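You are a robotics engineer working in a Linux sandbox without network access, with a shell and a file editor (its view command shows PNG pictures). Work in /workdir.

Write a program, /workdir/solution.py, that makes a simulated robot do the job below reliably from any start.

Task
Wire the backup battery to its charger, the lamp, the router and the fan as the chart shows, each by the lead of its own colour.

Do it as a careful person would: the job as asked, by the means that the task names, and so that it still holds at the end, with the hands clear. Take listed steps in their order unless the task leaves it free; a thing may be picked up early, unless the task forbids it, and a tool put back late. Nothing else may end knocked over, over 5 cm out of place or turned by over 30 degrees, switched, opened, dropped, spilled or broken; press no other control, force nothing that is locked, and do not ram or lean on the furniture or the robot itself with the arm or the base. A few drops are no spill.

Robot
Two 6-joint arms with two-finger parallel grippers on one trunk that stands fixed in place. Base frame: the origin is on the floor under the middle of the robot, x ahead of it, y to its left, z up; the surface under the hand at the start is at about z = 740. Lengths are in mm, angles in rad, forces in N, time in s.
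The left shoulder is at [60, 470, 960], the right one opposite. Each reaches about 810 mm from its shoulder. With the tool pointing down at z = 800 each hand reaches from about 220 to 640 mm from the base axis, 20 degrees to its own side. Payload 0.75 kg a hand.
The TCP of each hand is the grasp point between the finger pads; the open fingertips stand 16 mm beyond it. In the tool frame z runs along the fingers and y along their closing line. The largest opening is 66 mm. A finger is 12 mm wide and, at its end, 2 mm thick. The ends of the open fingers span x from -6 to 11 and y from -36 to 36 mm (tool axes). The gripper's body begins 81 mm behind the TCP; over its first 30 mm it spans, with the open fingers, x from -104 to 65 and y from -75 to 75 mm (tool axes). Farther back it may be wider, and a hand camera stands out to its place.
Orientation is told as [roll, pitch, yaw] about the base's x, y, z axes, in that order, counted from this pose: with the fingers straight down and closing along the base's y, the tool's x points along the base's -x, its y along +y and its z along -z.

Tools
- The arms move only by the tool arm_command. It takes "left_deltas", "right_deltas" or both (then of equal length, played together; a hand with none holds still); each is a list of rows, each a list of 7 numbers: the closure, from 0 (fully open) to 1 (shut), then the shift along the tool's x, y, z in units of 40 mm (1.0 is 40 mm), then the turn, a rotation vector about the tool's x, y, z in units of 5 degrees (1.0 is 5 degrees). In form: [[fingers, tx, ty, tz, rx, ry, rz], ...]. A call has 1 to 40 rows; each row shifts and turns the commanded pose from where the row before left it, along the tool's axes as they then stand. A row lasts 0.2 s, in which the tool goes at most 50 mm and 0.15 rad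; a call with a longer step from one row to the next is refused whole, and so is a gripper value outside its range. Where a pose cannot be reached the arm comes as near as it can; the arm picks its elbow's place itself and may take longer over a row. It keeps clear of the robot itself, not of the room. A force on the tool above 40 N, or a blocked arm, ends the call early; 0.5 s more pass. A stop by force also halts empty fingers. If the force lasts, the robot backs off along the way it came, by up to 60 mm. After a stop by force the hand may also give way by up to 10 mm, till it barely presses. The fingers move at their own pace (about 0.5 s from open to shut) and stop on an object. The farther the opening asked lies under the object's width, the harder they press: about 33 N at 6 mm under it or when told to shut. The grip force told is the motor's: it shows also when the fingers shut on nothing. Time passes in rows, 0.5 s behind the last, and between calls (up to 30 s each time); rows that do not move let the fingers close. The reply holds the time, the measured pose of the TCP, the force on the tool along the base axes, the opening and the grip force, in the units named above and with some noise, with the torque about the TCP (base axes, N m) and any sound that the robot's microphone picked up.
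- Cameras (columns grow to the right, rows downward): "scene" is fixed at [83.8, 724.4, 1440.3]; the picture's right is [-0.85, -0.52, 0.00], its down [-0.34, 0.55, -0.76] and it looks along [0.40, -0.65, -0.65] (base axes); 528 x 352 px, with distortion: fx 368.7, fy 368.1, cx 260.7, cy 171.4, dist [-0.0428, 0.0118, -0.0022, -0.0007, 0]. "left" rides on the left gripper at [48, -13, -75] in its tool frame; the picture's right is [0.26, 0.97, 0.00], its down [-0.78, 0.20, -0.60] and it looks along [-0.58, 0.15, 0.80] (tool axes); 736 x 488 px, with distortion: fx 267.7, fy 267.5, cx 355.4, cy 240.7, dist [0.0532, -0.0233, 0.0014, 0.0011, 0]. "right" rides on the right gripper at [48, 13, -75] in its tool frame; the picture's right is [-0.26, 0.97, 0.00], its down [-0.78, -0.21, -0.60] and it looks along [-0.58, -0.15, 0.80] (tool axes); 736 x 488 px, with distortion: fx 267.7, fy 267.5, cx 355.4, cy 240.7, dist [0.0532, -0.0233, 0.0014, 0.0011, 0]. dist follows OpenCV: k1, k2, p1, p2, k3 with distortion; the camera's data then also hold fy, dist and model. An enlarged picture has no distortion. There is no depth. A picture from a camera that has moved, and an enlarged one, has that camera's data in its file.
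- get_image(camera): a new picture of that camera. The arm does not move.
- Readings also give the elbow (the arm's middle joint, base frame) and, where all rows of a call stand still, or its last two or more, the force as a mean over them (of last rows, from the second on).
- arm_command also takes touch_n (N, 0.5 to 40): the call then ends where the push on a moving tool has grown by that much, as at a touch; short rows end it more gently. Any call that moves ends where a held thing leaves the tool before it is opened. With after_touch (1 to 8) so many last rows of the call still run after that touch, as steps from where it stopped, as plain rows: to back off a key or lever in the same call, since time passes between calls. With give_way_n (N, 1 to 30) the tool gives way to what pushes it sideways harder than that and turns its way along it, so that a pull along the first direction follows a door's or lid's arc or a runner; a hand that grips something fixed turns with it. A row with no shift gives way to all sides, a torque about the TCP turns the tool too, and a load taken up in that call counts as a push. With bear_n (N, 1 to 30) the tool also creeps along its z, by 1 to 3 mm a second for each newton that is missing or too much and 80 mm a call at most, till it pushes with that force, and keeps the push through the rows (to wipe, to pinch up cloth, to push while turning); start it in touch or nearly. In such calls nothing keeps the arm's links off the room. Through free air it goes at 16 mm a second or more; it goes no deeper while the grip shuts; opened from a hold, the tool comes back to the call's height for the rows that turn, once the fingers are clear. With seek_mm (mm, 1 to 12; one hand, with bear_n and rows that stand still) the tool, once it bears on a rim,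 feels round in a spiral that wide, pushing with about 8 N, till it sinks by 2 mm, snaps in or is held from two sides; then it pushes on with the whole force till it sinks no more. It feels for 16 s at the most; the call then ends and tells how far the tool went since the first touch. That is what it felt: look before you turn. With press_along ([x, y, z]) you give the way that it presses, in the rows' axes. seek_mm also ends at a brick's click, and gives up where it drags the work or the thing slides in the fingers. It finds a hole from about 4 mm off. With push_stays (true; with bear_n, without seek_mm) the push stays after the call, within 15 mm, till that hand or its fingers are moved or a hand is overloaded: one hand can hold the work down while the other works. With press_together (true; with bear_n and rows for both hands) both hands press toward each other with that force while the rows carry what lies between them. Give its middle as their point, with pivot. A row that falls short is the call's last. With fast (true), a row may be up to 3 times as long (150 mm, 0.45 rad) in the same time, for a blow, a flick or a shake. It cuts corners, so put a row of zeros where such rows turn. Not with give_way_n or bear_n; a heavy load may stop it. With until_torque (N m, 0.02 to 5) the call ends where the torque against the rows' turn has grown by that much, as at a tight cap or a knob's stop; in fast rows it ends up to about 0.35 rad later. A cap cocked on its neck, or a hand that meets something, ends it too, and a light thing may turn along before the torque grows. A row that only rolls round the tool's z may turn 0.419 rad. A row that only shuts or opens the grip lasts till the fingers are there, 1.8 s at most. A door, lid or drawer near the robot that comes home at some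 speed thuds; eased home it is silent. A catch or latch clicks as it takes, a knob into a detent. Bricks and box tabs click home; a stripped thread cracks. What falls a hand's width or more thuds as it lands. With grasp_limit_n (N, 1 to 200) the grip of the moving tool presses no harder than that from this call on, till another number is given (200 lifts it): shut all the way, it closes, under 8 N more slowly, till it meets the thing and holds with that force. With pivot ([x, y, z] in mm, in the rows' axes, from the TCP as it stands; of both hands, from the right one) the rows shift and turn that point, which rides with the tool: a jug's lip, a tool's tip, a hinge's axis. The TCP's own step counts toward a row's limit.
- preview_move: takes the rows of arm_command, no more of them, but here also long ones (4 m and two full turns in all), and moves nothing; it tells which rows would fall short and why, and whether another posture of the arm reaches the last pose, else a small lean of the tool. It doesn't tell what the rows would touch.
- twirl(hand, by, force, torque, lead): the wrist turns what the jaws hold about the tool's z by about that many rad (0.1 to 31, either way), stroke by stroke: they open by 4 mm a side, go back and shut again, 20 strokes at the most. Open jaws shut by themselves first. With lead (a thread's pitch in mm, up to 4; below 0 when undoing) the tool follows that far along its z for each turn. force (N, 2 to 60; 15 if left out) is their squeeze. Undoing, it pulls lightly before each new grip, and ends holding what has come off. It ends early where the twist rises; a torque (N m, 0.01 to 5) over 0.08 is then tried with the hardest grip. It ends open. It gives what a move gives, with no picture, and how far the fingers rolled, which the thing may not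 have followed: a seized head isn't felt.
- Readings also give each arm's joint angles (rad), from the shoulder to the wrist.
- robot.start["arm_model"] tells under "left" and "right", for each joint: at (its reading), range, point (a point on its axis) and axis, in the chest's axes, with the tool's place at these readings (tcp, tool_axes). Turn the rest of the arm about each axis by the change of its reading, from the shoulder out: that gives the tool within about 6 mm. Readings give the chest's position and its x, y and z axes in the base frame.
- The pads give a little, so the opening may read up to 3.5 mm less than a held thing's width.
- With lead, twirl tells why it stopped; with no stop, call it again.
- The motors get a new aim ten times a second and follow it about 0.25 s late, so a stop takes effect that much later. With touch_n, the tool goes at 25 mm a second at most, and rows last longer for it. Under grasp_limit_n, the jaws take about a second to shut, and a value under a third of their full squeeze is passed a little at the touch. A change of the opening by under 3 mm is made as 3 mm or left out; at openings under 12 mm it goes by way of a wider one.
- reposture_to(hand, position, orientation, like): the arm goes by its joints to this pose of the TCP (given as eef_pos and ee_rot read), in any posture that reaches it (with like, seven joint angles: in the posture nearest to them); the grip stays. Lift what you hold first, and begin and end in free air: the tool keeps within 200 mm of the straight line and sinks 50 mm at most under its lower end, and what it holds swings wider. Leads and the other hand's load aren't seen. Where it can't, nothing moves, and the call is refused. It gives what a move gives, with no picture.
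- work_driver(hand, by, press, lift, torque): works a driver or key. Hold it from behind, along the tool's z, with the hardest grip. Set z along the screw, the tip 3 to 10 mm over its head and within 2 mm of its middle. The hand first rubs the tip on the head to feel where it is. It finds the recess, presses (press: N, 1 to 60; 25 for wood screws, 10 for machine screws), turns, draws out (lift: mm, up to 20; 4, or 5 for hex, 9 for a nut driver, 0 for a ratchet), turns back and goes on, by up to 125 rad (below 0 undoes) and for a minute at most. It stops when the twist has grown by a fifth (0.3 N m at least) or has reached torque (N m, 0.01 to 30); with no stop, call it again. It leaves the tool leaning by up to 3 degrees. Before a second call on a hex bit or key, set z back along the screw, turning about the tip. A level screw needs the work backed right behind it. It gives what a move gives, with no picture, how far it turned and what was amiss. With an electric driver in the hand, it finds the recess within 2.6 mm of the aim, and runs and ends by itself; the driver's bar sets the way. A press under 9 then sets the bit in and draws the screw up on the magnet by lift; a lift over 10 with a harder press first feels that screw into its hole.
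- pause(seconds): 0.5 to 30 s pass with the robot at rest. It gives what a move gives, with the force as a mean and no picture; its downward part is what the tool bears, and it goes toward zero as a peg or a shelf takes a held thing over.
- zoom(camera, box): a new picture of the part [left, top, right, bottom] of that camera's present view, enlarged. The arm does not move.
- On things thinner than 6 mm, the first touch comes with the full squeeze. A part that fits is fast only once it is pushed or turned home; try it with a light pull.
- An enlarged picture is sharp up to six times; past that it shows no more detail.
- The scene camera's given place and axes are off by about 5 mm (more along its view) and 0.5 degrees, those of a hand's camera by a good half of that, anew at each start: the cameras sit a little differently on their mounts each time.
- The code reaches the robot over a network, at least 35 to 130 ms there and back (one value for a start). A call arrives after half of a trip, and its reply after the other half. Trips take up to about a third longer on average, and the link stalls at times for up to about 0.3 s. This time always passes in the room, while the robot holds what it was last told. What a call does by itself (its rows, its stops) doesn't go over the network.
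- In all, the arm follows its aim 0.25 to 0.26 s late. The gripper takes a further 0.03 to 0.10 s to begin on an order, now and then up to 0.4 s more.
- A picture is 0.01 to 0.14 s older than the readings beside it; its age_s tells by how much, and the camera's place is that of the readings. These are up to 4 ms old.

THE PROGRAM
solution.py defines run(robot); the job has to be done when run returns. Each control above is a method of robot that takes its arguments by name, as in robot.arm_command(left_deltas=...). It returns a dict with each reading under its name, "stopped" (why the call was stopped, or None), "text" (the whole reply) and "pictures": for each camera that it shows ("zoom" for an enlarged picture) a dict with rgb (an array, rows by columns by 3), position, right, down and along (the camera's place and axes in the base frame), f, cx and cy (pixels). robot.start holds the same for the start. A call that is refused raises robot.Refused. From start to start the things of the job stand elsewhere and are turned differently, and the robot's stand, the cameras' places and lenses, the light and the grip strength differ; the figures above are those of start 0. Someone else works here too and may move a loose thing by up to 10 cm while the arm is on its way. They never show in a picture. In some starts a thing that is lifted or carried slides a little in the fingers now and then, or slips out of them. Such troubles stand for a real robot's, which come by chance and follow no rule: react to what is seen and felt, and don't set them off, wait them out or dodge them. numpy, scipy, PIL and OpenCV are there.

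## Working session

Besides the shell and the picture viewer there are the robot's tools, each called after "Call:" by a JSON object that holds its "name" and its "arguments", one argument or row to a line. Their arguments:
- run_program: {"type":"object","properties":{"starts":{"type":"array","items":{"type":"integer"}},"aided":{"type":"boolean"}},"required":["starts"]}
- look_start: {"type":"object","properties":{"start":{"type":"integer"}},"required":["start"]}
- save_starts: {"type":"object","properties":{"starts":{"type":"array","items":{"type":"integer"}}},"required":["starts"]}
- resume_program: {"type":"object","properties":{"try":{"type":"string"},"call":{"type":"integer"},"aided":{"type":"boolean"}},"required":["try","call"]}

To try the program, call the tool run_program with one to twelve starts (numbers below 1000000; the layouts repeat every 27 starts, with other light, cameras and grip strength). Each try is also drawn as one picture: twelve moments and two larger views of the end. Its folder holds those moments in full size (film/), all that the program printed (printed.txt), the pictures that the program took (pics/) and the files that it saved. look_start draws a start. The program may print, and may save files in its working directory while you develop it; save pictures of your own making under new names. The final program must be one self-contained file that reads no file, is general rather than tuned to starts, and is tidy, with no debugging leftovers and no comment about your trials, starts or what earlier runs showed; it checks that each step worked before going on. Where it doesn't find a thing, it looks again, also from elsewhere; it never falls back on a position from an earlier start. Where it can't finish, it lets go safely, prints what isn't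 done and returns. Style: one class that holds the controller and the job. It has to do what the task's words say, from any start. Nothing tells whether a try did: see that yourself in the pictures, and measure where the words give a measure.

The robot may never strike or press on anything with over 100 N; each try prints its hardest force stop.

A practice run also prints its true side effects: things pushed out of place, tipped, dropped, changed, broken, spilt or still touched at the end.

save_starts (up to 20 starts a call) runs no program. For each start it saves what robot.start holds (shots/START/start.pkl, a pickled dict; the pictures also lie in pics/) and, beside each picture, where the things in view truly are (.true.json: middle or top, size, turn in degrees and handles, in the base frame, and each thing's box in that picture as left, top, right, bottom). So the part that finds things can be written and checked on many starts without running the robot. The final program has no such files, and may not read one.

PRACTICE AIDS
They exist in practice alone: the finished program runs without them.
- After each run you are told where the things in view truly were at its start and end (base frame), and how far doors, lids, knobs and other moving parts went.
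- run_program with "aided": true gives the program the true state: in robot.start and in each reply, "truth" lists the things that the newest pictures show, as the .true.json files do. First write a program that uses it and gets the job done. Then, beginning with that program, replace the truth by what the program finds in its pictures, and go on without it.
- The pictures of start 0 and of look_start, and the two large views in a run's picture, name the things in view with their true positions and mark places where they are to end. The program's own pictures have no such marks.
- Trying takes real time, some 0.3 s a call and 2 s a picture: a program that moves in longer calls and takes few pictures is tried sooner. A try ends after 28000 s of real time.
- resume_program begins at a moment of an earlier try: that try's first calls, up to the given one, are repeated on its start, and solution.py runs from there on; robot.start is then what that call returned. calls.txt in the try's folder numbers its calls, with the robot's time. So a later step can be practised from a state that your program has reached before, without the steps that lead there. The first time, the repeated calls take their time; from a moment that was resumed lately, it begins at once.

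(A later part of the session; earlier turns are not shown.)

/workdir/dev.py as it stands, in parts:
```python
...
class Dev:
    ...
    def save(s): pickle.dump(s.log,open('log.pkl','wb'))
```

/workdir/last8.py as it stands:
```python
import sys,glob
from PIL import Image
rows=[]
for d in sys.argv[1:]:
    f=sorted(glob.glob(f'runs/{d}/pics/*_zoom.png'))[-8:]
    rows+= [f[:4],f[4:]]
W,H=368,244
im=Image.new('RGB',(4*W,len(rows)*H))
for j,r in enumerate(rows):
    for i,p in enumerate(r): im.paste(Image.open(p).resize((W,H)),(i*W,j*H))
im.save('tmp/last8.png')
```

Call:
{"name": "run_program", "arguments": {
  "starts": [540024,810000,810003,810007,810009,810010,810012,810014,810016,810018]
}}

```text
start 540024: the program ran to its end; ended at 680 s after 429 calls; force stops 0; side effects: none; picture: runs/041_start540024/film.png
truly, at the start (base frame, mm): red lead middle [259.0, 172.0, 742.0]; red plug middle [328.0, 352.0, 746.0], turned -74.0 degrees; red plug middle [412.0, 54.0, 746.0], turned -74.0 degrees; yellow lead middle [314.0, 250.0, 743.0]; yellow plug middle [419.0, 319.0, 746.0], turned -105.0 degrees; yellow plug middle [368.0, 136.0, 746.0], turned -105.0 degrees; white lead middle [267.0, -170.0, 743.0]; white plug middle [320.0, -288.0, 746.0], turned -111.0 degrees; white plug middle [368.0, -115.0, 746.0], turned -116.0 degrees; blue lead middle [262.0, -181.0, 742.0]; blue plug middle [330.0, -366.0, 746.0], turned -112.0 degrees; blue plug middle [416.0, -69.0, 746.0], turned -103.0 degrees
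truly, at the end (base frame, mm): red lead middle [384.0, 227.0, 755.0]; red plug middle [516.0, 349.0, 782.0], turned -96.0 degrees; red plug middle [486.0, 78.0, 782.0], turned -96.0 degrees; yellow lead middle [408.0, 126.0, 769.0]; yellow plug middle [501.0, 210.0, 782.0], turned -97.0 degrees; yellow plug middle [481.0, 26.0, 782.0], turned -95.0 degrees; white lead middle [383.0, -109.0, 768.0]; white plug middle [455.0, -210.0, 782.0], turned -96.0 degrees; white plug middle [475.0, -25.0, 782.0], turned -96.0 degrees; blue lead middle [336.0, -194.0, 754.0]; blue plug middle [439.0, -347.0, 782.0], turned -96.0 degrees; blue plug middle [469.0, -76.0, 782.0], turned -97.0 degrees
All four leads are plugged in.

start 810000: the program ran to its end; ended at 691 s after 437 calls; force stops 0; side effects: none; picture: runs/041_start810000/film.png
truly, at the start (base frame, mm): red lead middle [292.0, 312.0, 742.0]; red plug middle [421.0, 456.0, 746.0], turned -95.0 degrees; red plug middle [393.0, 147.0, 746.0], turned -95.0 degrees; yellow lead middle [353.0, 338.0, 743.0]; yellow plug middle [464.0, 399.0, 746.0], turned -110.0 degrees; yellow plug middle [398.0, 220.0, 746.0], turned -110.0 degrees; white lead middle [362.0, -144.0, 743.0]; white plug middle [417.0, -257.0, 746.0], turned -105.0 degrees; white plug middle [467.0, -74.0, 746.0], turned -105.0 degrees; blue lead middle [345.0, -153.0, 742.0]; blue plug middle [492.0, -280.0, 746.0], turned -77.0 degrees; blue plug middle [425.0, 23.0, 746.0], turned -78.0 degrees
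truly, at the end (base frame, mm): red lead middle [412.0, 295.0, 755.0]; red plug middle [525.0, 435.0, 782.0], turned -88.0 degrees; red plug middle [533.0, 163.0, 782.0], turned -88.0 degrees; yellow lead middle [449.0, 199.0, 770.0]; yellow plug middle [529.0, 295.0, 782.0], turned -89.0 degrees; yellow plug middle [535.0, 111.0, 782.0], turned -88.0 degrees; white lead middle [458.0, -37.0, 765.0]; white plug middle [542.0, -127.0, 782.0], turned -88.0 degrees; white plug middle [536.0, 59.0, 782.0], turned -89.0 degrees; blue lead middle [421.0, -137.0, 755.0]; blue plug middle [546.0, -265.0, 782.0], turned -88.0 degrees; blue plug middle [538.0, 7.0, 781.0], turned -89.0 degrees
All four leads are plugged in.

start 810003: the program ran to its end; ended at 768 s after 471 calls; force stops 1, the hardest at 40 N; side effects: none; picture: runs/041_start810003/film.png
truly, at the start (base frame, mm): red lead middle [306.0, 176.0, 743.0]; red plug middle [415.0, 347.0, 746.0], turned -84.0 degrees; red plug middle [448.0, 39.0, 746.0], turned -84.0 degrees; yellow lead middle [261.0, 145.0, 743.0]; yellow plug middle [366.0, 216.0, 746.0], turned -105.0 degrees; yellow plug middle [316.0, 32.0, 746.0], turned -105.0 degrees; white lead middle [273.0, -83.0, 744.0]; white plug middle [306.0, -203.0, 746.0], turned -114.0 degrees; white plug middle [391.0, -31.0, 746.0], turned -113.0 degrees; blue lead middle [250.0, -234.0, 742.0]; blue plug middle [379.0, -393.0, 746.0], turned -96.0 degrees; blue plug middle [362.0, -86.0, 746.0], turned -87.0 degrees
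truly, at the end (base frame, mm): red lead middle [403.0, 207.0, 758.0]; red plug middle [518.0, 324.0, 782.0], turned -96.0 degrees; red plug middle [488.0, 53.0, 782.0], turned -96.0 degrees; yellow lead middle [412.0, 106.0, 765.0]; yellow plug middle [503.0, 185.0, 782.0], turned -97.0 degrees; yellow plug middle [483.0, 2.0, 782.0], turned -96.0 degrees; white lead middle [386.0, -133.0, 766.0]; white plug middle [457.0, -235.0, 782.0], turned -96.0 degrees; white plug middle [477.0, -50.0, 782.0], turned -96.0 degrees; blue lead middle [336.0, -227.0, 756.0]; blue plug middle [443.0, -372.0, 782.0], turned -96.0 degrees; blue plug middle [472.0, -102.0, 782.0], turned -96.0 degrees
All four leads are plugged in.

start 810007: the program ran to its end; ended at 745 s after 452 calls; force stops 0; side effects: none; picture: runs/041_start810007/film.png
truly, at the start (base frame, mm): red lead middle [221.0, 100.0, 726.0]; red plug middle [338.0, 248.0, 746.0], turned -92.0 degrees; red plug middle [328.0, -55.0, 746.0], turned -92.0 degrees; yellow lead middle [334.0, 105.0, 743.0]; yellow plug middle [427.0, 190.0, 746.0], turned -97.0 degrees; yellow plug middle [406.0, 2.0, 746.0], turned -96.0 degrees; white lead middle [309.0, -283.0, 743.0]; white plug middle [379.0, -388.0, 746.0], turned -97.0 degrees; white plug middle [403.0, -199.0, 746.0], turned -97.0 degrees; blue lead middle [301.0, -289.0, 742.0]; blue plug middle [397.0, -456.0, 746.0], turned -97.0 degrees; blue plug middle [434.0, -149.0, 746.0], turned -97.0 degrees
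truly, at the end (base frame, mm): red lead middle [386.0, 122.0, 755.0]; red plug middle [513.0, 252.0, 782.0], turned -94.0 degrees; red plug middle [494.0, -20.0, 782.0], turned -94.0 degrees; yellow lead middle [416.0, 19.0, 772.0]; yellow plug middle [503.0, 112.0, 782.0], turned -94.0 degrees; yellow plug middle [491.0, -71.0, 782.0], turned -93.0 degrees; white lead middle [400.0, -211.0, 768.0]; white plug middle [475.0, -309.0, 782.0], turned -94.0 degrees; white plug middle [488.0, -123.0, 782.0], turned -94.0 degrees; blue lead middle [355.0, -301.0, 755.0]; blue plug middle [465.0, -447.0, 781.0], turned -93.0 degrees; blue plug middle [484.0, -175.0, 782.0], turned -94.0 degrees
All four leads are plugged in.

start 810009: the program ran to its end; ended at 784 s after 493 calls; force stops 0; side effects: none; picture: runs/041_start810009/film.png
truly, at the start (base frame, mm): red lead middle [351.0, -1.0, 742.0]; red plug middle [457.0, 162.0, 746.0], turned -80.0 degrees; red plug middle [481.0, -144.0, 746.0], turned -91.0 degrees; yellow lead middle [358.0, 49.0, 743.0]; yellow plug middle [451.0, 126.0, 746.0], turned -102.0 degrees; yellow plug middle [429.0, -57.0, 746.0], turned -100.0 degrees; white lead middle [387.0, -294.0, 743.0]; white plug middle [445.0, -406.0, 746.0], turned -104.0 degrees; white plug middle [490.0, -221.0, 746.0], turned -104.0 degrees; blue lead middle [330.0, -359.0, 742.0]; blue plug middle [473.0, -490.0, 746.0], turned -79.0 degrees; blue plug middle [415.0, -185.0, 746.0], turned -79.0 degrees
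truly, at the end (base frame, mm): red lead middle [427.0, 104.0, 755.0]; red plug middle [553.0, 235.0, 782.0], turned -93.0 degrees; red plug middle [538.0, -37.0, 782.0], turned -93.0 degrees; yellow lead middle [457.0, 6.0, 766.0]; yellow plug middle [545.0, 95.0, 782.0], turned -94.0 degrees; yellow plug middle [534.0, -89.0, 781.0], turned -93.0 degrees; white lead middle [445.0, -229.0, 766.0]; white plug middle [521.0, -326.0, 782.0], turned -93.0 degrees; white plug middle [532.0, -141.0, 782.0], turned -93.0 degrees; blue lead middle [400.0, -323.0, 754.0]; blue plug middle [513.0, -464.0, 782.0], turned -93.0 degrees; blue plug middle [529.0, -193.0, 782.0], turned -94.0 degrees
The blue lead: the plug cannot be made out in the fingers.
All four leads are plugged in.

start 810010: the program ran to its end; ended at 786 s after 467 calls; force stops 0; side effects: none; picture: runs/041_start810010/film.png
truly, at the start (base frame, mm): red lead middle [341.0, 249.0, 742.0]; red plug middle [450.0, 410.0, 746.0], turned -87.0 degrees; red plug middle [464.0, 100.0, 746.0], turned -85.0 degrees; yellow lead middle [297.0, 167.0, 744.0]; yellow plug middle [414.0, 200.0, 746.0], turned -127.0 degrees; yellow plug middle [314.0, 38.0, 746.0], turned -126.0 degrees; white lead middle [282.0, -187.0, 743.0]; white plug middle [353.0, -290.0, 746.0], turned -96.0 degrees; white plug middle [375.0, -102.0, 746.0], turned -97.0 degrees; blue lead middle [263.0, -181.0, 742.0]; blue plug middle [355.0, -351.0, 746.0], turned -98.0 degrees; blue plug middle [400.0, -44.0, 746.0], turned -98.0 degrees
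truly, at the end (base frame, mm): red lead middle [404.0, 234.0, 755.0]; red plug middle [537.0, 358.0, 781.0], turned -96.0 degrees; red plug middle [510.0, 88.0, 782.0], turned -96.0 degrees; yellow lead middle [433.0, 136.0, 768.0]; yellow plug middle [523.0, 219.0, 782.0], turned -96.0 degrees; yellow plug middle [505.0, 36.0, 782.0], turned -96.0 degrees; white lead middle [410.0, -100.0, 766.0]; white plug middle [481.0, -201.0, 782.0], turned -96.0 degrees; white plug middle [500.0, -16.0, 782.0], turned -96.0 degrees; blue lead middle [361.0, -194.0, 756.0]; blue plug middle [468.0, -338.0, 782.0], turned -96.0 degrees; blue plug middle [495.0, -68.0, 782.0], turned -95.0 degrees
All four leads are plugged in.

start 810012: the program ran to its end; ended at 736 s after 470 calls; force stops 0; side effects: none; picture: runs/041_start810012/film.png
truly, at the start (base frame, mm): red lead middle [280.0, 226.0, 743.0]; red plug middle [366.0, 374.0, 746.0], turned -82.0 degrees; red plug middle [411.0, 67.0, 746.0], turned -82.0 degrees; yellow lead middle [240.0, 265.0, 743.0]; yellow plug middle [359.0, 303.0, 746.0], turned -121.0 degrees; yellow plug middle [261.0, 141.0, 747.0], turned -121.0 degrees; white lead middle [345.0, -87.0, 743.0]; white plug middle [390.0, -205.0, 746.0], turned -110.0 degrees; white plug middle [455.0, -26.0, 746.0], turned -110.0 degrees; blue lead middle [318.0, -137.0, 742.0]; blue plug middle [445.0, -282.0, 746.0], turned -85.0 degrees; blue plug middle [421.0, 26.0, 746.0], turned -85.0 degrees
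truly, at the end (base frame, mm): red lead middle [365.0, 330.0, 756.0]; red plug middle [464.0, 453.0, 782.0], turned -85.0 degrees; red plug middle [488.0, 182.0, 782.0], turned -85.0 degrees; yellow lead middle [402.0, 214.0, 768.0]; yellow plug middle [476.0, 314.0, 782.0], turned -85.0 degrees; yellow plug middle [492.0, 130.0, 782.0], turned -84.0 degrees; white lead middle [423.0, -22.0, 768.0]; white plug middle [513.0, -107.0, 782.0], turned -85.0 degrees; white plug middle [497.0, 79.0, 782.0], turned -85.0 degrees; blue lead middle [393.0, -119.0, 755.0]; blue plug middle [525.0, -244.0, 782.0], turned -85.0 degrees; blue plug middle [501.0, 27.0, 782.0], turned -85.0 degrees
All four leads are plugged in.

start 810014: the program ran to its end; ended at 722 s after 437 calls; force stops 0; side effects: none; picture: runs/041_start810014/film.png
truly, at the start (base frame, mm): red lead middle [347.0, 218.0, 743.0]; red plug middle [471.0, 362.0, 746.0], turned -92.0 degrees; red plug middle [451.0, 58.0, 746.0], turned -94.0 degrees; yellow lead middle [348.0, 224.0, 744.0]; yellow plug middle [451.0, 288.0, 746.0], turned -108.0 degrees; yellow plug middle [405.0, 106.0, 746.0], turned -112.0 degrees; white lead middle [306.0, -191.0, 743.0]; white plug middle [360.0, -304.0, 746.0], turned -106.0 degrees; white plug middle [411.0, -121.0, 746.0], turned -106.0 degrees; blue lead middle [287.0, -152.0, 743.0]; blue plug middle [452.0, -275.0, 746.0], turned -75.0 degrees; blue plug middle [372.0, 24.0, 746.0], turned -75.0 degrees
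truly, at the end (base frame, mm): red lead middle [405.0, 202.0, 756.0]; red plug middle [501.0, 352.0, 782.0], turned -90.0 degrees; red plug middle [502.0, 80.0, 782.0], turned -89.0 degrees; yellow lead middle [422.0, 124.0, 763.0]; yellow plug middle [502.0, 212.0, 782.0], turned -90.0 degrees; yellow plug middle [503.0, 28.0, 781.0], turned -91.0 degrees; white lead middle [422.0, -116.0, 766.0]; white plug middle [504.0, -210.0, 782.0], turned -90.0 degrees; white plug middle [503.0, -24.0, 782.0], turned -89.0 degrees; blue lead middle [373.0, -209.0, 756.0]; blue plug middle [505.0, -348.0, 782.0], turned -90.0 degrees; blue plug middle [503.0, -76.0, 782.0], turned -89.0 degrees
All four leads are plugged in.

start 810016: the program ran to its end; ended at 789 s after 483 calls; force stops 0; side effects: none; picture: runs/041_start810016/film.png
truly, at the start (base frame, mm): red lead middle [252.0, 213.0, 742.0]; red plug middle [358.0, 376.0, 746.0], turned -85.0 degrees; red plug middle [378.0, 67.0, 746.0], turned -83.0 degrees; yellow lead middle [234.0, 149.0, 744.0]; yellow plug middle [354.0, 189.0, 746.0], turned -121.0 degrees; yellow plug middle [256.0, 25.0, 746.0], turned -121.0 degrees; white lead middle [319.0, -85.0, 743.0]; white plug middle [361.0, -204.0, 746.0], turned -112.0 degrees; white plug middle [431.0, -27.0, 746.0], turned -112.0 degrees; blue lead middle [283.0, -267.0, 743.0]; blue plug middle [406.0, -415.0, 746.0], turned -87.0 degrees; blue plug middle [390.0, -107.0, 746.0], turned -87.0 degrees
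truly, at the end (base frame, mm): red lead middle [367.0, 218.0, 755.0]; red plug middle [489.0, 354.0, 782.0], turned -91.0 degrees; red plug middle [486.0, 82.0, 782.0], turned -91.0 degrees; yellow lead middle [401.0, 127.0, 769.0]; yellow plug middle [487.0, 213.0, 782.0], turned -91.0 degrees; yellow plug middle [485.0, 30.0, 781.0], turned -90.0 degrees; white lead middle [403.0, -114.0, 764.0]; white plug middle [483.0, -208.0, 782.0], turned -91.0 degrees; white plug middle [485.0, -22.0, 781.0], turned -91.0 degrees; blue lead middle [362.0, -208.0, 755.0]; blue plug middle [481.0, -347.0, 781.0], turned -89.0 degrees; blue plug middle [484.0, -74.0, 782.0], turned -91.0 degrees
All four leads are plugged in.

start 810018: the program ran to its end; ended at 761 s after 455 calls; force stops 0; side effects: none; picture: runs/041_start810018/film.png
truly, at the start (base frame, mm): red lead middle [292.0, 203.0, 742.0]; red plug middle [387.0, 371.0, 746.0], turned -83.0 degrees; red plug middle [427.0, 64.0, 746.0], turned -83.0 degrees; yellow lead middle [386.0, 267.0, 743.0]; yellow plug middle [503.0, 314.0, 746.0], turned -117.0 degrees; yellow plug middle [416.0, 145.0, 746.0], turned -117.0 degrees; white lead middle [345.0, -245.0, 743.0]; white plug middle [403.0, -133.0, 746.0], turned -76.0 degrees; blue lead middle [268.0, -147.0, 742.0]; blue plug middle [323.0, -332.0, 746.0], turned -110.0 degrees; blue plug middle [430.0, -41.0, 746.0], turned -110.0 degrees
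truly, at the end (base frame, mm): red lead middle [415.0, 225.0, 755.0]; red plug middle [541.0, 353.0, 782.0], turned -94.0 degrees; red plug middle [524.0, 82.0, 782.0], turned -93.0 degrees; yellow lead middle [445.0, 128.0, 768.0]; yellow plug middle [532.0, 214.0, 782.0], turned -93.0 degrees; yellow plug middle [521.0, 30.0, 782.0], turned -94.0 degrees; white lead middle [430.0, -109.0, 765.0]; white plug middle [506.0, -208.0, 782.0], turned -94.0 degrees; white plug middle [517.0, -22.0, 782.0], turned -93.0 degrees; blue lead middle [385.0, -204.0, 756.0]; blue plug middle [497.0, -345.0, 782.0], turned -94.0 degrees; blue plug middle [514.0, -74.0, 782.0], turned -93.0 degrees
All four leads are plugged in.
```

```bash
cd /workdir && ls runs/041_start810009/pics | grep png | sed 's/.png//' | tr '\n' ' '
```

```text
000_left 000_right 000_scene 005_right 008_right 010_right 013_right 015_right 020_right 023_right 026_right 030_left 033_left 035_left 038_left 040_left 045_left 048_left 051_left 054_left 058_right 062_left 064_left 067_left 069_left 071_left 075_right 079_right 090_zoom 093_zoom 095_zoom 127_left 130_left 143_zoom 145_zoom 147_zoom 175_left 181_left 193_zoom 198_zoom 200_zoom 226_right 232_right 242_zoom 244_zoom 246_zoom 277_right 279_right 285_right 295_zoom 297_zoom 299_zoom 330_right 333_right 338_right 347_zoom 349_zoom 351_zoom 380_right 386_right 396_zoom 405_right 410_right 422_zoom 424_zoom 426_zoom 454_right 456_right 458_right 460_right 478_right 484_right 494_zoom 496_zoom 498_zoom 527_zoom 529_zoom 531_zoom 533_zoom 535_zoom 537_zoom 541_zoom 543_zoom 
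```

Call:
{"name": "run_program", "arguments": {
  "starts": [810001,810002,810004,810005,810006,810008,810023,810025,810026]
}}

```text
start 810001: the program ran to its end; ended at 748 s after 449 calls; force stops 0; side effects: none; picture: runs/042_start810001/film.png
truly, at the start (base frame, mm): red lead middle [286.0, 64.0, 743.0]; red plug middle [359.0, 244.0, 747.0], turned -75.0 degrees; red plug middle [436.0, -57.0, 746.0], turned -76.0 degrees; yellow lead middle [323.0, 195.0, 743.0]; yellow plug middle [356.0, 316.0, 746.0], turned -65.0 degrees; yellow plug middle [438.0, 145.0, 746.0], turned -64.0 degrees; white lead middle [345.0, -222.0, 743.0]; white plug middle [387.0, -342.0, 746.0], turned -111.0 degrees; white plug middle [456.0, -165.0, 746.0], turned -112.0 degrees; blue lead middle [330.0, -284.0, 742.0]; blue plug middle [468.0, -422.0, 746.0], turned -82.0 degrees; blue plug middle [425.0, -115.0, 746.0], turned -82.0 degrees
truly, at the end (base frame, mm): red lead middle [372.0, 182.0, 753.0]; red plug middle [475.0, 334.0, 781.0], turned -83.0 degrees; red plug middle [507.0, 63.0, 782.0], turned -82.0 degrees; yellow lead middle [422.0, 95.0, 766.0]; yellow plug middle [491.0, 195.0, 782.0], turned -84.0 degrees; yellow plug middle [513.0, 12.0, 782.0], turned -84.0 degrees; white lead middle [449.0, -142.0, 766.0]; white plug middle [541.0, -225.0, 782.0], turned -83.0 degrees; white plug middle [519.0, -40.0, 782.0], turned -83.0 degrees; blue lead middle [421.0, -241.0, 754.0]; blue plug middle [557.0, -362.0, 782.0], turned -82.0 degrees; blue plug middle [525.0, -92.0, 782.0], turned -83.0 degrees
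All four leads are plugged in.

start 810002: the program ran to its end; ended at 674 s after 427 calls; force stops 0; side effects: none; picture: runs/042_start810002/film.png
truly, at the start (base frame, mm): red lead middle [316.0, 231.0, 743.0]; red plug middle [412.0, 395.0, 746.0], turned -81.0 degrees; red plug middle [449.0, 89.0, 746.0], turned -84.0 degrees; yellow lead middle [312.0, 239.0, 744.0]; yellow plug middle [420.0, 317.0, 746.0], turned -98.0 degrees; yellow plug middle [367.0, 132.0, 747.0], turned -100.0 degrees; white lead middle [352.0, -244.0, 743.0]; white plug middle [458.0, -311.0, 746.0], turned -74.0 degrees; white plug middle [404.0, -129.0, 746.0], turned -74.0 degrees; blue lead middle [311.0, -204.0, 742.0]; blue plug middle [378.0, -385.0, 746.0], turned -107.0 degrees; blue plug middle [466.0, -88.0, 746.0], turned -107.0 degrees
truly, at the end (base frame, mm): red lead middle [422.0, 197.0, 757.0]; red plug middle [527.0, 354.0, 782.0], turned -92.0 degrees; red plug middle [517.0, 82.0, 781.0], turned -91.0 degrees; yellow lead middle [436.0, 128.0, 764.0]; yellow plug middle [522.0, 214.0, 781.0], turned -93.0 degrees; yellow plug middle [516.0, 30.0, 782.0], turned -92.0 degrees; white lead middle [428.0, -111.0, 769.0]; white plug middle [507.0, -207.0, 782.0], turned -92.0 degrees; white plug middle [514.0, -22.0, 782.0], turned -92.0 degrees; blue lead middle [386.0, -208.0, 756.0]; blue plug middle [503.0, -345.0, 782.0], turned -92.0 degrees; blue plug middle [512.0, -74.0, 782.0], turned -92.0 degrees
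All four leads are plugged in.

start 810004: the program ran to its end; ended at 668 s after 414 calls; force stops 0; side effects: none; picture: runs/042_start810004/film.png
truly, at the start (base frame, mm): red lead middle [269.0, 160.0, 742.0]; red plug middle [296.0, 351.0, 746.0], turned -61.0 degrees; red plug middle [445.0, 80.0, 746.0], turned -61.0 degrees; yellow lead middle [347.0, 229.0, 743.0]; yellow plug middle [412.0, 336.0, 746.0], turned -80.0 degrees; yellow plug middle [445.0, 149.0, 746.0], turned -80.0 degrees; white lead middle [302.0, -200.0, 745.0]; white plug middle [375.0, -296.0, 747.0], turned -91.0 degrees; white plug middle [394.0, -115.0, 746.0], turned -96.0 degrees; blue lead middle [321.0, -170.0, 742.0]; blue plug middle [472.0, -288.0, 746.0], turned -74.0 degrees; blue plug middle [389.0, 10.0, 746.0], turned -72.0 degrees
truly, at the end (base frame, mm): red lead middle [389.0, 210.0, 754.0]; red plug middle [502.0, 354.0, 782.0], turned -88.0 degrees; red plug middle [514.0, 82.0, 782.0], turned -87.0 degrees; yellow lead middle [431.0, 120.0, 767.0]; yellow plug middle [508.0, 214.0, 782.0], turned -87.0 degrees; yellow plug middle [517.0, 30.0, 782.0], turned -88.0 degrees; white lead middle [442.0, -117.0, 765.0]; white plug middle [528.0, -207.0, 782.0], turned -88.0 degrees; white plug middle [519.0, -22.0, 782.0], turned -88.0 degrees; blue lead middle [406.0, -209.0, 754.0]; blue plug middle [534.0, -345.0, 782.0], turned -87.0 degrees; blue plug middle [521.0, -74.0, 782.0], turned -87.0 degrees
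All four leads are plugged in.

start 810005: the program ran to its end; ended at 682 s after 436 calls; force stops 0; side effects: none; picture: runs/042_start810005/film.png
truly, at the start (base frame, mm): red lead middle [248.0, 197.0, 725.0]; red plug middle [356.0, 352.0, 746.0], turned -88.0 degrees; red plug middle [364.0, 48.0, 746.0], turned -89.0 degrees; yellow lead middle [376.0, 221.0, 743.0]; yellow plug middle [450.0, 322.0, 746.0], turned -85.0 degrees; yellow plug middle [465.0, 133.0, 746.0], turned -85.0 degrees; white lead middle [353.0, -194.0, 743.0]; white plug middle [417.0, -292.0, 746.0], turned -93.0 degrees; white plug middle [456.0, -120.0, 746.0], turned -100.0 degrees; blue lead middle [329.0, -221.0, 742.0]; blue plug middle [408.0, -399.0, 746.0], turned -104.0 degrees; blue plug middle [468.0, -94.0, 746.0], turned -106.0 degrees
truly, at the end (base frame, mm): red lead middle [414.0, 232.0, 757.0]; red plug middle [541.0, 365.0, 782.0], turned -93.0 degrees; red plug middle [528.0, 93.0, 782.0], turned -93.0 degrees; yellow lead middle [450.0, 139.0, 764.0]; yellow plug middle [534.0, 225.0, 782.0], turned -93.0 degrees; yellow plug middle [525.0, 41.0, 782.0], turned -93.0 degrees; white lead middle [436.0, -98.0, 769.0]; white plug middle [513.0, -196.0, 782.0], turned -93.0 degrees; white plug middle [522.0, -10.0, 782.0], turned -93.0 degrees; blue lead middle [392.0, -195.0, 756.0]; blue plug middle [506.0, -334.0, 782.0], turned -92.0 degrees; blue plug middle [520.0, -62.0, 782.0], turned -93.0 degrees
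All four leads are plugged in.

start 810006: the program ran to its end; ended at 683 s after 420 calls; force stops 0; side effects: none; picture: runs/042_start810006/film.png
truly, at the start (base frame, mm): red lead middle [326.0, 338.0, 743.0]; red plug middle [423.0, 503.0, 746.0], turned -83.0 degrees; red plug middle [456.0, 195.0, 746.0], turned -84.0 degrees; yellow lead middle [290.0, 302.0, 743.0]; yellow plug middle [393.0, 376.0, 746.0], turned -100.0 degrees; yellow plug middle [351.0, 197.0, 747.0], turned -99.0 degrees; white lead middle [366.0, 4.0, 743.0]; white plug middle [445.0, -94.0, 746.0], turned -92.0 degrees; white plug middle [452.0, 96.0, 746.0], turned -92.0 degrees; blue lead middle [332.0, -193.0, 743.0]; blue plug middle [478.0, -320.0, 746.0], turned -78.0 degrees; blue plug middle [412.0, -17.0, 747.0], turned -78.0 degrees; wiring chart middle [758.0, 167.0, 873.0], turned -80.0 degrees
truly, at the end (base frame, mm): red lead middle [359.0, 303.0, 756.0]; red plug middle [461.0, 454.0, 782.0], turned -84.0 degrees; red plug middle [489.0, 183.0, 782.0], turned -84.0 degrees; yellow lead middle [403.0, 214.0, 766.0]; yellow plug middle [476.0, 315.0, 782.0], turned -84.0 degrees; yellow plug middle [495.0, 132.0, 782.0], turned -84.0 degrees; white lead middle [428.0, -22.0, 766.0]; white plug middle [519.0, -105.0, 782.0], turned -84.0 degrees; white plug middle [500.0, 80.0, 782.0], turned -84.0 degrees; blue lead middle [399.0, -119.0, 755.0]; blue plug middle [534.0, -242.0, 782.0], turned -83.0 degrees; blue plug middle [506.0, 28.0, 782.0], turned -84.0 degrees
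All four leads are plugged in.

start 810008: the program ran to its end; ended at 700 s after 440 calls; force stops 1, the hardest at 40 N; side effects: none; picture: runs/042_start810008/film.png
truly, at the start (base frame, mm): red lead middle [353.0, 274.0, 743.0]; red plug middle [443.0, 442.0, 746.0], turned -84.0 degrees; red plug middle [488.0, 135.0, 746.0], turned -82.0 degrees; yellow lead middle [326.0, 345.0, 743.0]; yellow plug middle [445.0, 399.0, 746.0], turned -112.0 degrees; yellow plug middle [359.0, 228.0, 747.0], turned -111.0 degrees; white lead middle [346.0, -18.0, 743.0]; white plug middle [426.0, -116.0, 746.0], turned -92.0 degrees; white plug middle [432.0, 74.0, 746.0], turned -92.0 degrees; blue lead middle [325.0, -152.0, 743.0]; blue plug middle [471.0, -279.0, 746.0], turned -77.0 degrees; blue plug middle [405.0, 23.0, 746.0], turned -77.0 degrees
truly, at the end (base frame, mm): red lead middle [417.0, 266.0, 758.0]; red plug middle [500.0, 436.0, 782.0], turned -84.0 degrees; red plug middle [527.0, 165.0, 782.0], turned -84.0 degrees; yellow lead middle [441.0, 202.0, 764.0]; yellow plug middle [514.0, 297.0, 782.0], turned -85.0 degrees; yellow plug middle [532.0, 113.0, 782.0], turned -83.0 degrees; white lead middle [466.0, -39.0, 765.0]; white plug middle [556.0, -123.0, 782.0], turned -84.0 degrees; white plug middle [537.0, 62.0, 781.0], turned -85.0 degrees; blue lead middle [437.0, -140.0, 755.0]; blue plug middle [570.0, -261.0, 782.0], turned -84.0 degrees; blue plug middle [543.0, 10.0, 782.0], turned -85.0 degrees
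All four leads are plugged in.

start 810023: the program ran to its end; ended at 764 s after 461 calls; force stops 1, the hardest at 40 N; side effects: none; picture: runs/042_start810023/film.png
truly, at the start (base frame, mm): red lead middle [329.0, 109.0, 744.0]; red plug middle [476.0, 219.0, 746.0], turned -110.0 degrees; red plug middle [400.0, -80.0, 747.0], turned -113.0 degrees; yellow lead middle [392.0, 216.0, 743.0]; yellow plug middle [501.0, 281.0, 746.0], turned -108.0 degrees; yellow plug middle [442.0, 100.0, 746.0], turned -108.0 degrees; white lead middle [368.0, -245.0, 744.0]; white plug middle [413.0, -362.0, 746.0], turned -110.0 degrees; white plug middle [478.0, -183.0, 746.0], turned -109.0 degrees; blue lead middle [361.0, -170.0, 742.0]; blue plug middle [479.0, -325.0, 746.0], turned -93.0 degrees; blue plug middle [476.0, -15.0, 746.0], turned -90.0 degrees
truly, at the end (base frame, mm): red lead middle [434.0, 124.0, 755.0]; red plug middle [535.0, 288.0, 782.0], turned -91.0 degrees; red plug middle [528.0, 16.0, 782.0], turned -91.0 degrees; yellow lead middle [449.0, 64.0, 761.0]; yellow plug middle [531.0, 148.0, 782.0], turned -93.0 degrees; yellow plug middle [527.0, -36.0, 782.0], turned -91.0 degrees; white lead middle [442.0, -178.0, 765.0]; white plug middle [521.0, -274.0, 782.0], turned -91.0 degrees; white plug middle [525.0, -88.0, 781.0], turned -91.0 degrees; blue lead middle [407.0, -255.0, 752.0]; blue plug middle [517.0, -412.0, 782.0], turned -92.0 degrees; blue plug middle [524.0, -139.0, 781.0], turned -92.0 degrees
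All four leads are plugged in.

start 810025: the program ran to its end; ended at 766 s after 463 calls; force stops 0; side effects: none; picture: runs/042_start810025/film.png
truly, at the start (base frame, mm): red lead middle [314.0, 173.0, 742.0]; red plug middle [451.0, 309.0, 746.0], turned -98.0 degrees; red plug middle [405.0, 3.0, 746.0], turned -98.0 degrees; yellow lead middle [432.0, 191.0, 743.0]; yellow plug middle [530.0, 270.0, 746.0], turned -100.0 degrees; yellow plug middle [496.0, 83.0, 746.0], turned -100.0 degrees; white lead middle [323.0, -228.0, 743.0]; white plug middle [440.0, -275.0, 746.0], turned -63.0 degrees; white plug middle [353.0, -106.0, 746.0], turned -63.0 degrees; blue lead middle [311.0, -222.0, 742.0]; blue plug middle [442.0, -364.0, 746.0], turned -84.0 degrees; blue plug middle [410.0, -56.0, 746.0], turned -84.0 degrees
truly, at the end (base frame, mm): red lead middle [439.0, 143.0, 756.0]; red plug middle [567.0, 273.0, 782.0], turned -95.0 degrees; red plug middle [543.0, 1.0, 782.0], turned -94.0 degrees; yellow lead middle [464.0, 49.0, 770.0]; yellow plug middle [555.0, 133.0, 781.0], turned -95.0 degrees; yellow plug middle [539.0, -50.0, 782.0], turned -95.0 degrees; white lead middle [444.0, -187.0, 765.0]; white plug middle [518.0, -287.0, 782.0], turned -95.0 degrees; white plug middle [533.0, -102.0, 781.0], turned -94.0 degrees; blue lead middle [398.0, -277.0, 756.0]; blue plug middle [506.0, -425.0, 782.0], turned -95.0 degrees; blue plug middle [529.0, -153.0, 782.0], turned -95.0 degrees
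All four leads are plugged in.

start 810026: the program ran to its end; ended at 708 s after 446 calls; force stops 0; side effects: none; picture: runs/042_start810026/film.png
truly, at the start (base frame, mm): red lead middle [308.0, 280.0, 742.0]; red plug middle [473.0, 380.0, 746.0], turned -112.0 degrees; red plug middle [357.0, 93.0, 746.0], turned -112.0 degrees; yellow lead middle [384.0, 209.0, 743.0]; yellow plug middle [452.0, 315.0, 746.0], turned -81.0 degrees; yellow plug middle [480.0, 127.0, 746.0], turned -81.0 degrees; white lead middle [338.0, -290.0, 743.0]; white plug middle [451.0, -344.0, 746.0], turned -66.0 degrees; white plug middle [375.0, -170.0, 746.0], turned -66.0 degrees; blue lead middle [319.0, -273.0, 742.0]; blue plug middle [424.0, -435.0, 746.0], turned -94.0 degrees; blue plug middle [444.0, -126.0, 746.0], turned -94.0 degrees
truly, at the end (base frame, mm): red lead middle [404.0, 206.0, 755.0]; red plug middle [531.0, 339.0, 782.0], turned -93.0 degrees; red plug middle [518.0, 67.0, 782.0], turned -93.0 degrees; yellow lead middle [440.0, 112.0, 764.0]; yellow plug middle [525.0, 199.0, 782.0], turned -93.0 degrees; yellow plug middle [516.0, 15.0, 782.0], turned -93.0 degrees; white lead middle [427.0, -126.0, 769.0]; white plug middle [505.0, -222.0, 782.0], turned -93.0 degrees; white plug middle [513.0, -37.0, 782.0], turned -93.0 degrees; blue lead middle [384.0, -222.0, 755.0]; blue plug middle [498.0, -360.0, 782.0], turned -93.0 degrees; blue plug middle [511.0, -89.0, 782.0], turned -93.0 degrees
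All four leads are plugged in.
```

```bash
cd /workdir && python - <<'E'
from PIL import Image
d='runs/041_start810009/pics/'
f=['386_right','396_zoom','410_right','422_zoom']
im=Image.new('RGB',(490*2,325*2))
for i,n in enumerate(f): im.paste(Image.open(d+n+'.png').resize((490,325)),(i%2*490,i//2*325))
im.save('tmp/a.png')
E
```

```text
(no output)
```

View /workdir/tmp/a.png

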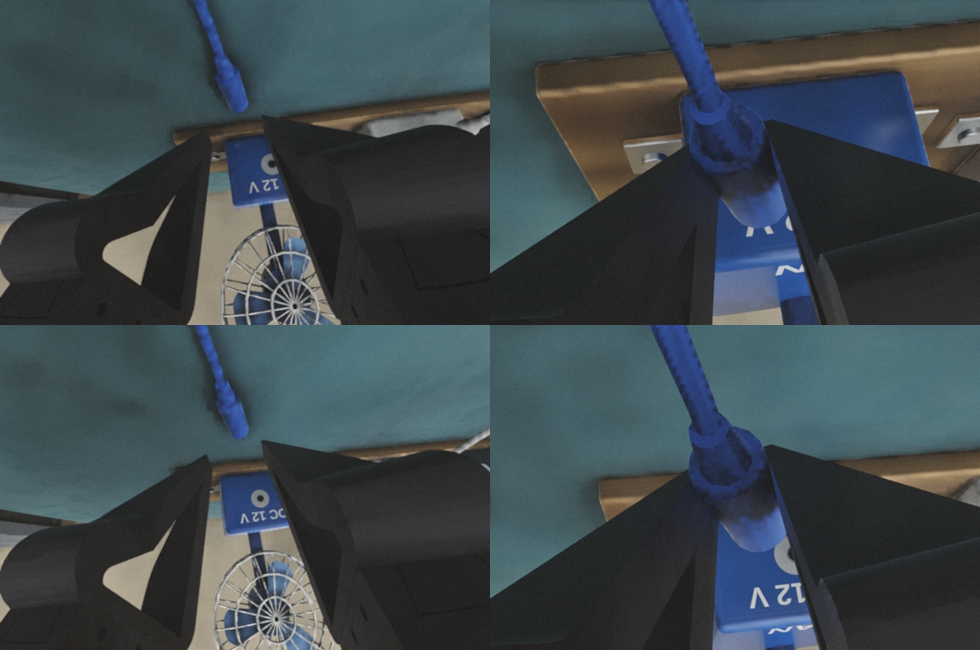

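Call:
{"name": "run_program", "arguments": {
  "starts": [810011,810013,810015,810017,810019,810020,810021,810022]
}}

```text
start 810011: the program ran to its end; ended at 706 s after 441 calls; force stops 1, the hardest at 40 N; side effects: none; picture: runs/043_start810011/film.png
truly, at the start (base frame, mm): red lead middle [308.0, 203.0, 742.0]; red plug middle [384.0, 380.0, 746.0], turned -76.0 degrees; red plug middle [457.0, 79.0, 746.0], turned -76.0 degrees; yellow lead middle [354.0, 220.0, 743.0]; yellow plug middle [409.0, 333.0, 746.0], turned -75.0 degrees; yellow plug middle [458.0, 149.0, 746.0], turned -75.0 degrees; white lead middle [363.0, -251.0, 743.0]; white plug middle [448.0, -344.0, 746.0], turned -88.0 degrees; white plug middle [443.0, -154.0, 746.0], turned -88.0 degrees; blue lead middle [295.0, -265.0, 742.0]; blue plug middle [445.0, -387.0, 746.0], turned -76.0 degrees; blue plug middle [368.0, -87.0, 746.0], turned -76.0 degrees
truly, at the end (base frame, mm): red lead middle [371.0, 213.0, 755.0]; red plug middle [492.0, 349.0, 782.0], turned -90.0 degrees; red plug middle [491.0, 77.0, 782.0], turned -90.0 degrees; yellow lead middle [410.0, 118.0, 768.0]; yellow plug middle [491.0, 209.0, 782.0], turned -91.0 degrees; yellow plug middle [491.0, 25.0, 782.0], turned -90.0 degrees; white lead middle [409.0, -120.0, 765.0]; white plug middle [490.0, -213.0, 782.0], turned -90.0 degrees; white plug middle [491.0, -27.0, 781.0], turned -89.0 degrees; blue lead middle [370.0, -218.0, 756.0]; blue plug middle [490.0, -351.0, 782.0], turned -90.0 degrees; blue plug middle [491.0, -79.0, 782.0], turned -90.0 degrees
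All four leads are plugged in.

start 810013: the program ran to its end; ended at 696 s after 427 calls; force stops 0; side effects: none; picture: runs/043_start810013/film.png
truly, at the start (base frame, mm): red lead middle [292.0, 230.0, 743.0]; red plug middle [397.0, 392.0, 746.0], turned -86.0 degrees; red plug middle [418.0, 83.0, 747.0], turned -86.0 degrees; yellow lead middle [365.0, 141.0, 743.0]; yellow plug middle [374.0, 267.0, 746.0], turned -53.0 degrees; yellow plug middle [488.0, 115.0, 746.0], turned -53.0 degrees; white lead middle [413.0, -268.0, 744.0]; white plug middle [489.0, -169.0, 746.0], turned -87.0 degrees; blue lead middle [302.0, -179.0, 741.0]; blue plug middle [477.0, -260.0, 746.0], turned -63.0 degrees; blue plug middle [330.0, 11.0, 746.0], turned -62.0 degrees
truly, at the end (base frame, mm): red lead middle [394.0, 198.0, 756.0]; red plug middle [499.0, 345.0, 782.0], turned -84.0 degrees; red plug middle [530.0, 75.0, 782.0], turned -84.0 degrees; yellow lead middle [446.0, 106.0, 763.0]; yellow plug middle [515.0, 206.0, 782.0], turned -83.0 degrees; yellow plug middle [535.0, 23.0, 781.0], turned -84.0 degrees; white lead middle [471.0, -129.0, 766.0]; white plug middle [562.0, -214.0, 781.0], turned -83.0 degrees; white plug middle [541.0, -29.0, 782.0], turned -84.0 degrees; blue lead middle [442.0, -227.0, 755.0]; blue plug middle [578.0, -351.0, 782.0], turned -83.0 degrees; blue plug middle [547.0, -80.0, 782.0], turned -84.0 degrees
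All four leads are plugged in.

start 810015: the program ran to its end; ended at 667 s after 418 calls; force stops 0; side effects: none; picture: runs/043_start810015/film.png
truly, at the start (base frame, mm): red lead middle [300.0, 181.0, 743.0]; red plug middle [445.0, 335.0, 746.0], turned -85.0 degrees; red plug middle [394.0, 34.0, 746.0], turned -87.0 degrees; yellow lead middle [280.0, 79.0, 743.0]; yellow plug middle [351.0, 181.0, 746.0], turned -85.0 degrees; yellow plug middle [373.0, -8.0, 746.0], turned -86.0 degrees; white lead middle [341.0, -241.0, 743.0]; white plug middle [413.0, -345.0, 746.0], turned -97.0 degrees; white plug middle [432.0, -157.0, 746.0], turned -99.0 degrees; blue lead middle [331.0, -274.0, 742.0]; blue plug middle [449.0, -430.0, 746.0], turned -95.0 degrees; blue plug middle [448.0, -120.0, 746.0], turned -90.0 degrees
truly, at the end (base frame, mm): red lead middle [371.0, 182.0, 756.0]; red plug middle [493.0, 316.0, 782.0], turned -91.0 degrees; red plug middle [489.0, 44.0, 782.0], turned -91.0 degrees; yellow lead middle [408.0, 88.0, 766.0]; yellow plug middle [491.0, 176.0, 782.0], turned -91.0 degrees; yellow plug middle [488.0, -8.0, 782.0], turned -91.0 degrees; white lead middle [404.0, -152.0, 766.0]; white plug middle [484.0, -246.0, 781.0], turned -91.0 degrees; white plug middle [487.0, -60.0, 782.0], turned -91.0 degrees; blue lead middle [365.0, -244.0, 754.0]; blue plug middle [482.0, -384.0, 782.0], turned -91.0 degrees; blue plug middle [486.0, -112.0, 782.0], turned -91.0 degrees
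All four leads are plugged in.

start 810017: the program ran to its end; ended at 668 s after 419 calls; force stops 0; side effects: none; picture: runs/043_start810017/film.png
truly, at the start (base frame, mm): red lead middle [349.0, 321.0, 742.0]; red plug middle [479.0, 464.0, 746.0], turned -96.0 degrees; red plug middle [447.0, 155.0, 746.0], turned -96.0 degrees; yellow lead middle [364.0, 324.0, 743.0]; yellow plug middle [456.0, 410.0, 746.0], turned -96.0 degrees; yellow plug middle [435.0, 221.0, 746.0], turned -96.0 degrees; white lead middle [380.0, -144.0, 743.0]; white plug middle [486.0, -212.0, 746.0], turned -74.0 degrees; white plug middle [433.0, -30.0, 746.0], turned -74.0 degrees; blue lead middle [299.0, -79.0, 742.0]; blue plug middle [387.0, -251.0, 746.0], turned -100.0 degrees; blue plug middle [439.0, 54.0, 746.0], turned -100.0 degrees
truly, at the end (base frame, mm): red lead middle [428.0, 292.0, 753.0]; red plug middle [543.0, 435.0, 781.0], turned -89.0 degrees; red plug middle [549.0, 163.0, 782.0], turned -88.0 degrees; yellow lead middle [467.0, 202.0, 767.0]; yellow plug middle [546.0, 295.0, 782.0], turned -89.0 degrees; yellow plug middle [550.0, 111.0, 782.0], turned -89.0 degrees; white lead middle [471.0, -36.0, 766.0]; white plug middle [556.0, -127.0, 782.0], turned -88.0 degrees; white plug middle [551.0, 59.0, 782.0], turned -89.0 degrees; blue lead middle [434.0, -135.0, 756.0]; blue plug middle [559.0, -265.0, 782.0], turned -89.0 degrees; blue plug middle [553.0, 7.0, 782.0], turned -89.0 degrees
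All four leads are plugged in.

start 810019: the program ran to its end; ended at 656 s after 418 calls; force stops 0; side effects: none; picture: runs/043_start810019/film.png
truly, at the start (base frame, mm): red lead middle [304.0, 164.0, 742.0]; red plug middle [447.0, 292.0, 746.0], turned -103.0 degrees; red plug middle [391.0, -12.0, 746.0], turned -105.0 degrees; yellow lead middle [322.0, 170.0, 744.0]; yellow plug middle [351.0, 293.0, 747.0], turned -61.0 degrees; yellow plug middle [439.0, 128.0, 746.0], turned -61.0 degrees; white lead middle [360.0, -190.0, 745.0]; white plug middle [411.0, -301.0, 747.0], turned -107.0 degrees; white plug middle [469.0, -136.0, 746.0], turned -112.0 degrees; blue lead middle [368.0, -240.0, 742.0]; blue plug middle [494.0, -388.0, 746.0], turned -86.0 degrees; blue plug middle [473.0, -79.0, 746.0], turned -85.0 degrees
truly, at the end (base frame, mm): red lead middle [394.0, 212.0, 754.0]; red plug middle [504.0, 362.0, 782.0], turned -86.0 degrees; red plug middle [522.0, 90.0, 781.0], turned -86.0 degrees; yellow lead middle [438.0, 126.0, 768.0]; yellow plug middle [513.0, 222.0, 782.0], turned -87.0 degrees; yellow plug middle [525.0, 38.0, 782.0], turned -86.0 degrees; white lead middle [453.0, -111.0, 768.0]; white plug middle [541.0, -199.0, 782.0], turned -86.0 degrees; white plug middle [529.0, -13.0, 782.0], turned -86.0 degrees; blue lead middle [419.0, -206.0, 754.0]; blue plug middle [549.0, -337.0, 782.0], turned -86.0 degrees; blue plug middle [532.0, -65.0, 782.0], turned -86.0 degrees
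All four leads are plugged in.

start 810020: the program ran to its end; ended at 755 s after 467 calls; force stops 0; side effects: none; picture: runs/043_start810020/film.png
truly, at the start (base frame, mm): red lead middle [272.0, 326.0, 743.0]; red plug middle [354.0, 501.0, 746.0], turned -78.0 degrees; red plug middle [416.0, 198.0, 747.0], turned -79.0 degrees; yellow lead middle [367.0, 228.0, 743.0]; yellow plug middle [460.0, 312.0, 746.0], turned -97.0 degrees; yellow plug middle [438.0, 124.0, 746.0], turned -97.0 degrees; white lead middle [345.0, -105.0, 744.0]; white plug middle [446.0, -174.0, 746.0], turned -74.0 degrees; white plug middle [408.0, -6.0, 747.0], turned -85.0 degrees; blue lead middle [341.0, -77.0, 743.0]; blue plug middle [432.0, -252.0, 746.0], turned -106.0 degrees; blue plug middle [480.0, 53.0, 746.0], turned -98.0 degrees; wiring chart middle [776.0, 263.0, 873.0], turned -89.0 degrees
truly, at the end (base frame, mm): red lead middle [394.0, 330.0, 758.0]; red plug middle [476.0, 467.0, 782.0], turned -84.0 degrees; red plug middle [509.0, 197.0, 782.0], turned -83.0 degrees; yellow lead middle [422.0, 230.0, 764.0]; yellow plug middle [493.0, 328.0, 782.0], turned -83.0 degrees; yellow plug middle [515.0, 145.0, 782.0], turned -83.0 degrees; white lead middle [452.0, -9.0, 766.0]; white plug middle [544.0, -91.0, 782.0], turned -83.0 degrees; white plug middle [521.0, 94.0, 782.0], turned -83.0 degrees; blue lead middle [424.0, -105.0, 756.0]; blue plug middle [527.0, 42.0, 782.0], turned -84.0 degrees
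The yellow lead: the plug cannot be made out in the fingers.
All four leads are plugged in.

start 810021: the program ran to its end; ended at 745 s after 463 calls; force stops 0; side effects: none; picture: runs/043_start810021/film.png
truly, at the start (base frame, mm): red lead middle [242.0, 109.0, 742.0]; red plug middle [365.0, 258.0, 746.0], turned -93.0 degrees; red plug middle [348.0, -52.0, 746.0], turned -93.0 degrees; yellow lead middle [304.0, 158.0, 743.0]; yellow plug middle [426.0, 192.0, 746.0], turned -124.0 degrees; yellow plug middle [320.0, 33.0, 746.0], turned -124.0 degrees; white lead middle [297.0, -253.0, 744.0]; white plug middle [390.0, -339.0, 746.0], turned -86.0 degrees; white plug middle [371.0, -164.0, 747.0], turned -95.0 degrees; blue lead middle [324.0, -256.0, 743.0]; blue plug middle [429.0, -416.0, 746.0], turned -95.0 degrees; blue plug middle [448.0, -108.0, 746.0], turned -93.0 degrees
truly, at the end (base frame, mm): red lead middle [397.0, 202.0, 760.0]; red plug middle [499.0, 338.0, 782.0], turned -92.0 degrees; red plug middle [489.0, 66.0, 782.0], turned -92.0 degrees; yellow lead middle [409.0, 110.0, 766.0]; yellow plug middle [494.0, 198.0, 782.0], turned -92.0 degrees; yellow plug middle [487.0, 14.0, 782.0], turned -92.0 degrees; white lead middle [401.0, -130.0, 763.0]; white plug middle [478.0, -224.0, 782.0], turned -92.0 degrees; white plug middle [485.0, -38.0, 781.0], turned -91.0 degrees; blue lead middle [357.0, -221.0, 756.0]; blue plug middle [473.0, -362.0, 782.0], turned -92.0 degrees; blue plug middle [483.0, -90.0, 782.0], turned -92.0 degrees
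All four leads are plugged in.

start 810022: the program ran to its end; ended at 788 s after 489 calls; force stops 0; side effects: none; picture: runs/043_start810022/film.png
truly, at the start (base frame, mm): red lead middle [306.0, 292.0, 742.0]; red plug middle [437.0, 435.0, 746.0], turned -95.0 degrees; red plug middle [407.0, 127.0, 746.0], turned -95.0 degrees; yellow lead middle [307.0, 284.0, 743.0]; yellow plug middle [410.0, 356.0, 746.0], turned -105.0 degrees; yellow plug middle [362.0, 172.0, 746.0], turned -104.0 degrees; white lead middle [343.0, -154.0, 743.0]; white plug middle [380.0, -274.0, 746.0], turned -114.0 degrees; white plug middle [458.0, -101.0, 746.0], turned -114.0 degrees; blue lead middle [291.0, -173.0, 742.0]; blue plug middle [418.0, -318.0, 746.0], turned -85.0 degrees; blue plug middle [393.0, -9.0, 746.0], turned -85.0 degrees
truly, at the end (base frame, mm): red lead middle [403.0, 245.0, 758.0]; red plug middle [494.0, 409.0, 782.0], turned -87.0 degrees; red plug middle [509.0, 137.0, 782.0], turned -86.0 degrees; yellow lead middle [425.0, 179.0, 765.0]; yellow plug middle [502.0, 269.0, 782.0], turned -87.0 degrees; yellow plug middle [512.0, 85.0, 781.0], turned -86.0 degrees; white lead middle [439.0, -66.0, 767.0]; white plug middle [526.0, -152.0, 782.0], turned -87.0 degrees; white plug middle [515.0, 33.0, 782.0], turned -86.0 degrees; blue lead middle [406.0, -164.0, 757.0]; blue plug middle [534.0, -290.0, 782.0], turned -87.0 degrees; blue plug middle [518.0, -19.0, 782.0], turned -87.0 degrees
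All four leads are plugged in.
```

```bash
cd /workdir && cmp solution.py bak/final_c.py && echo same && wc -l solution.py && python -c "import ast;ast.parse(open('solution.py').read());print('ok')" && grep -n "open(\|pickle\|np.load\|imread\|truth" solution.py; python last8.py 043_start810020; ls -d */043_start810020 2>/dev/null; cat */043_start810020/printed.txt | tail -20
```

```text
same
1399 solution.py
ok
runs/043_start810020
The yellow lead: the plug cannot be made out in the fingers.
All four leads are plugged in.
```

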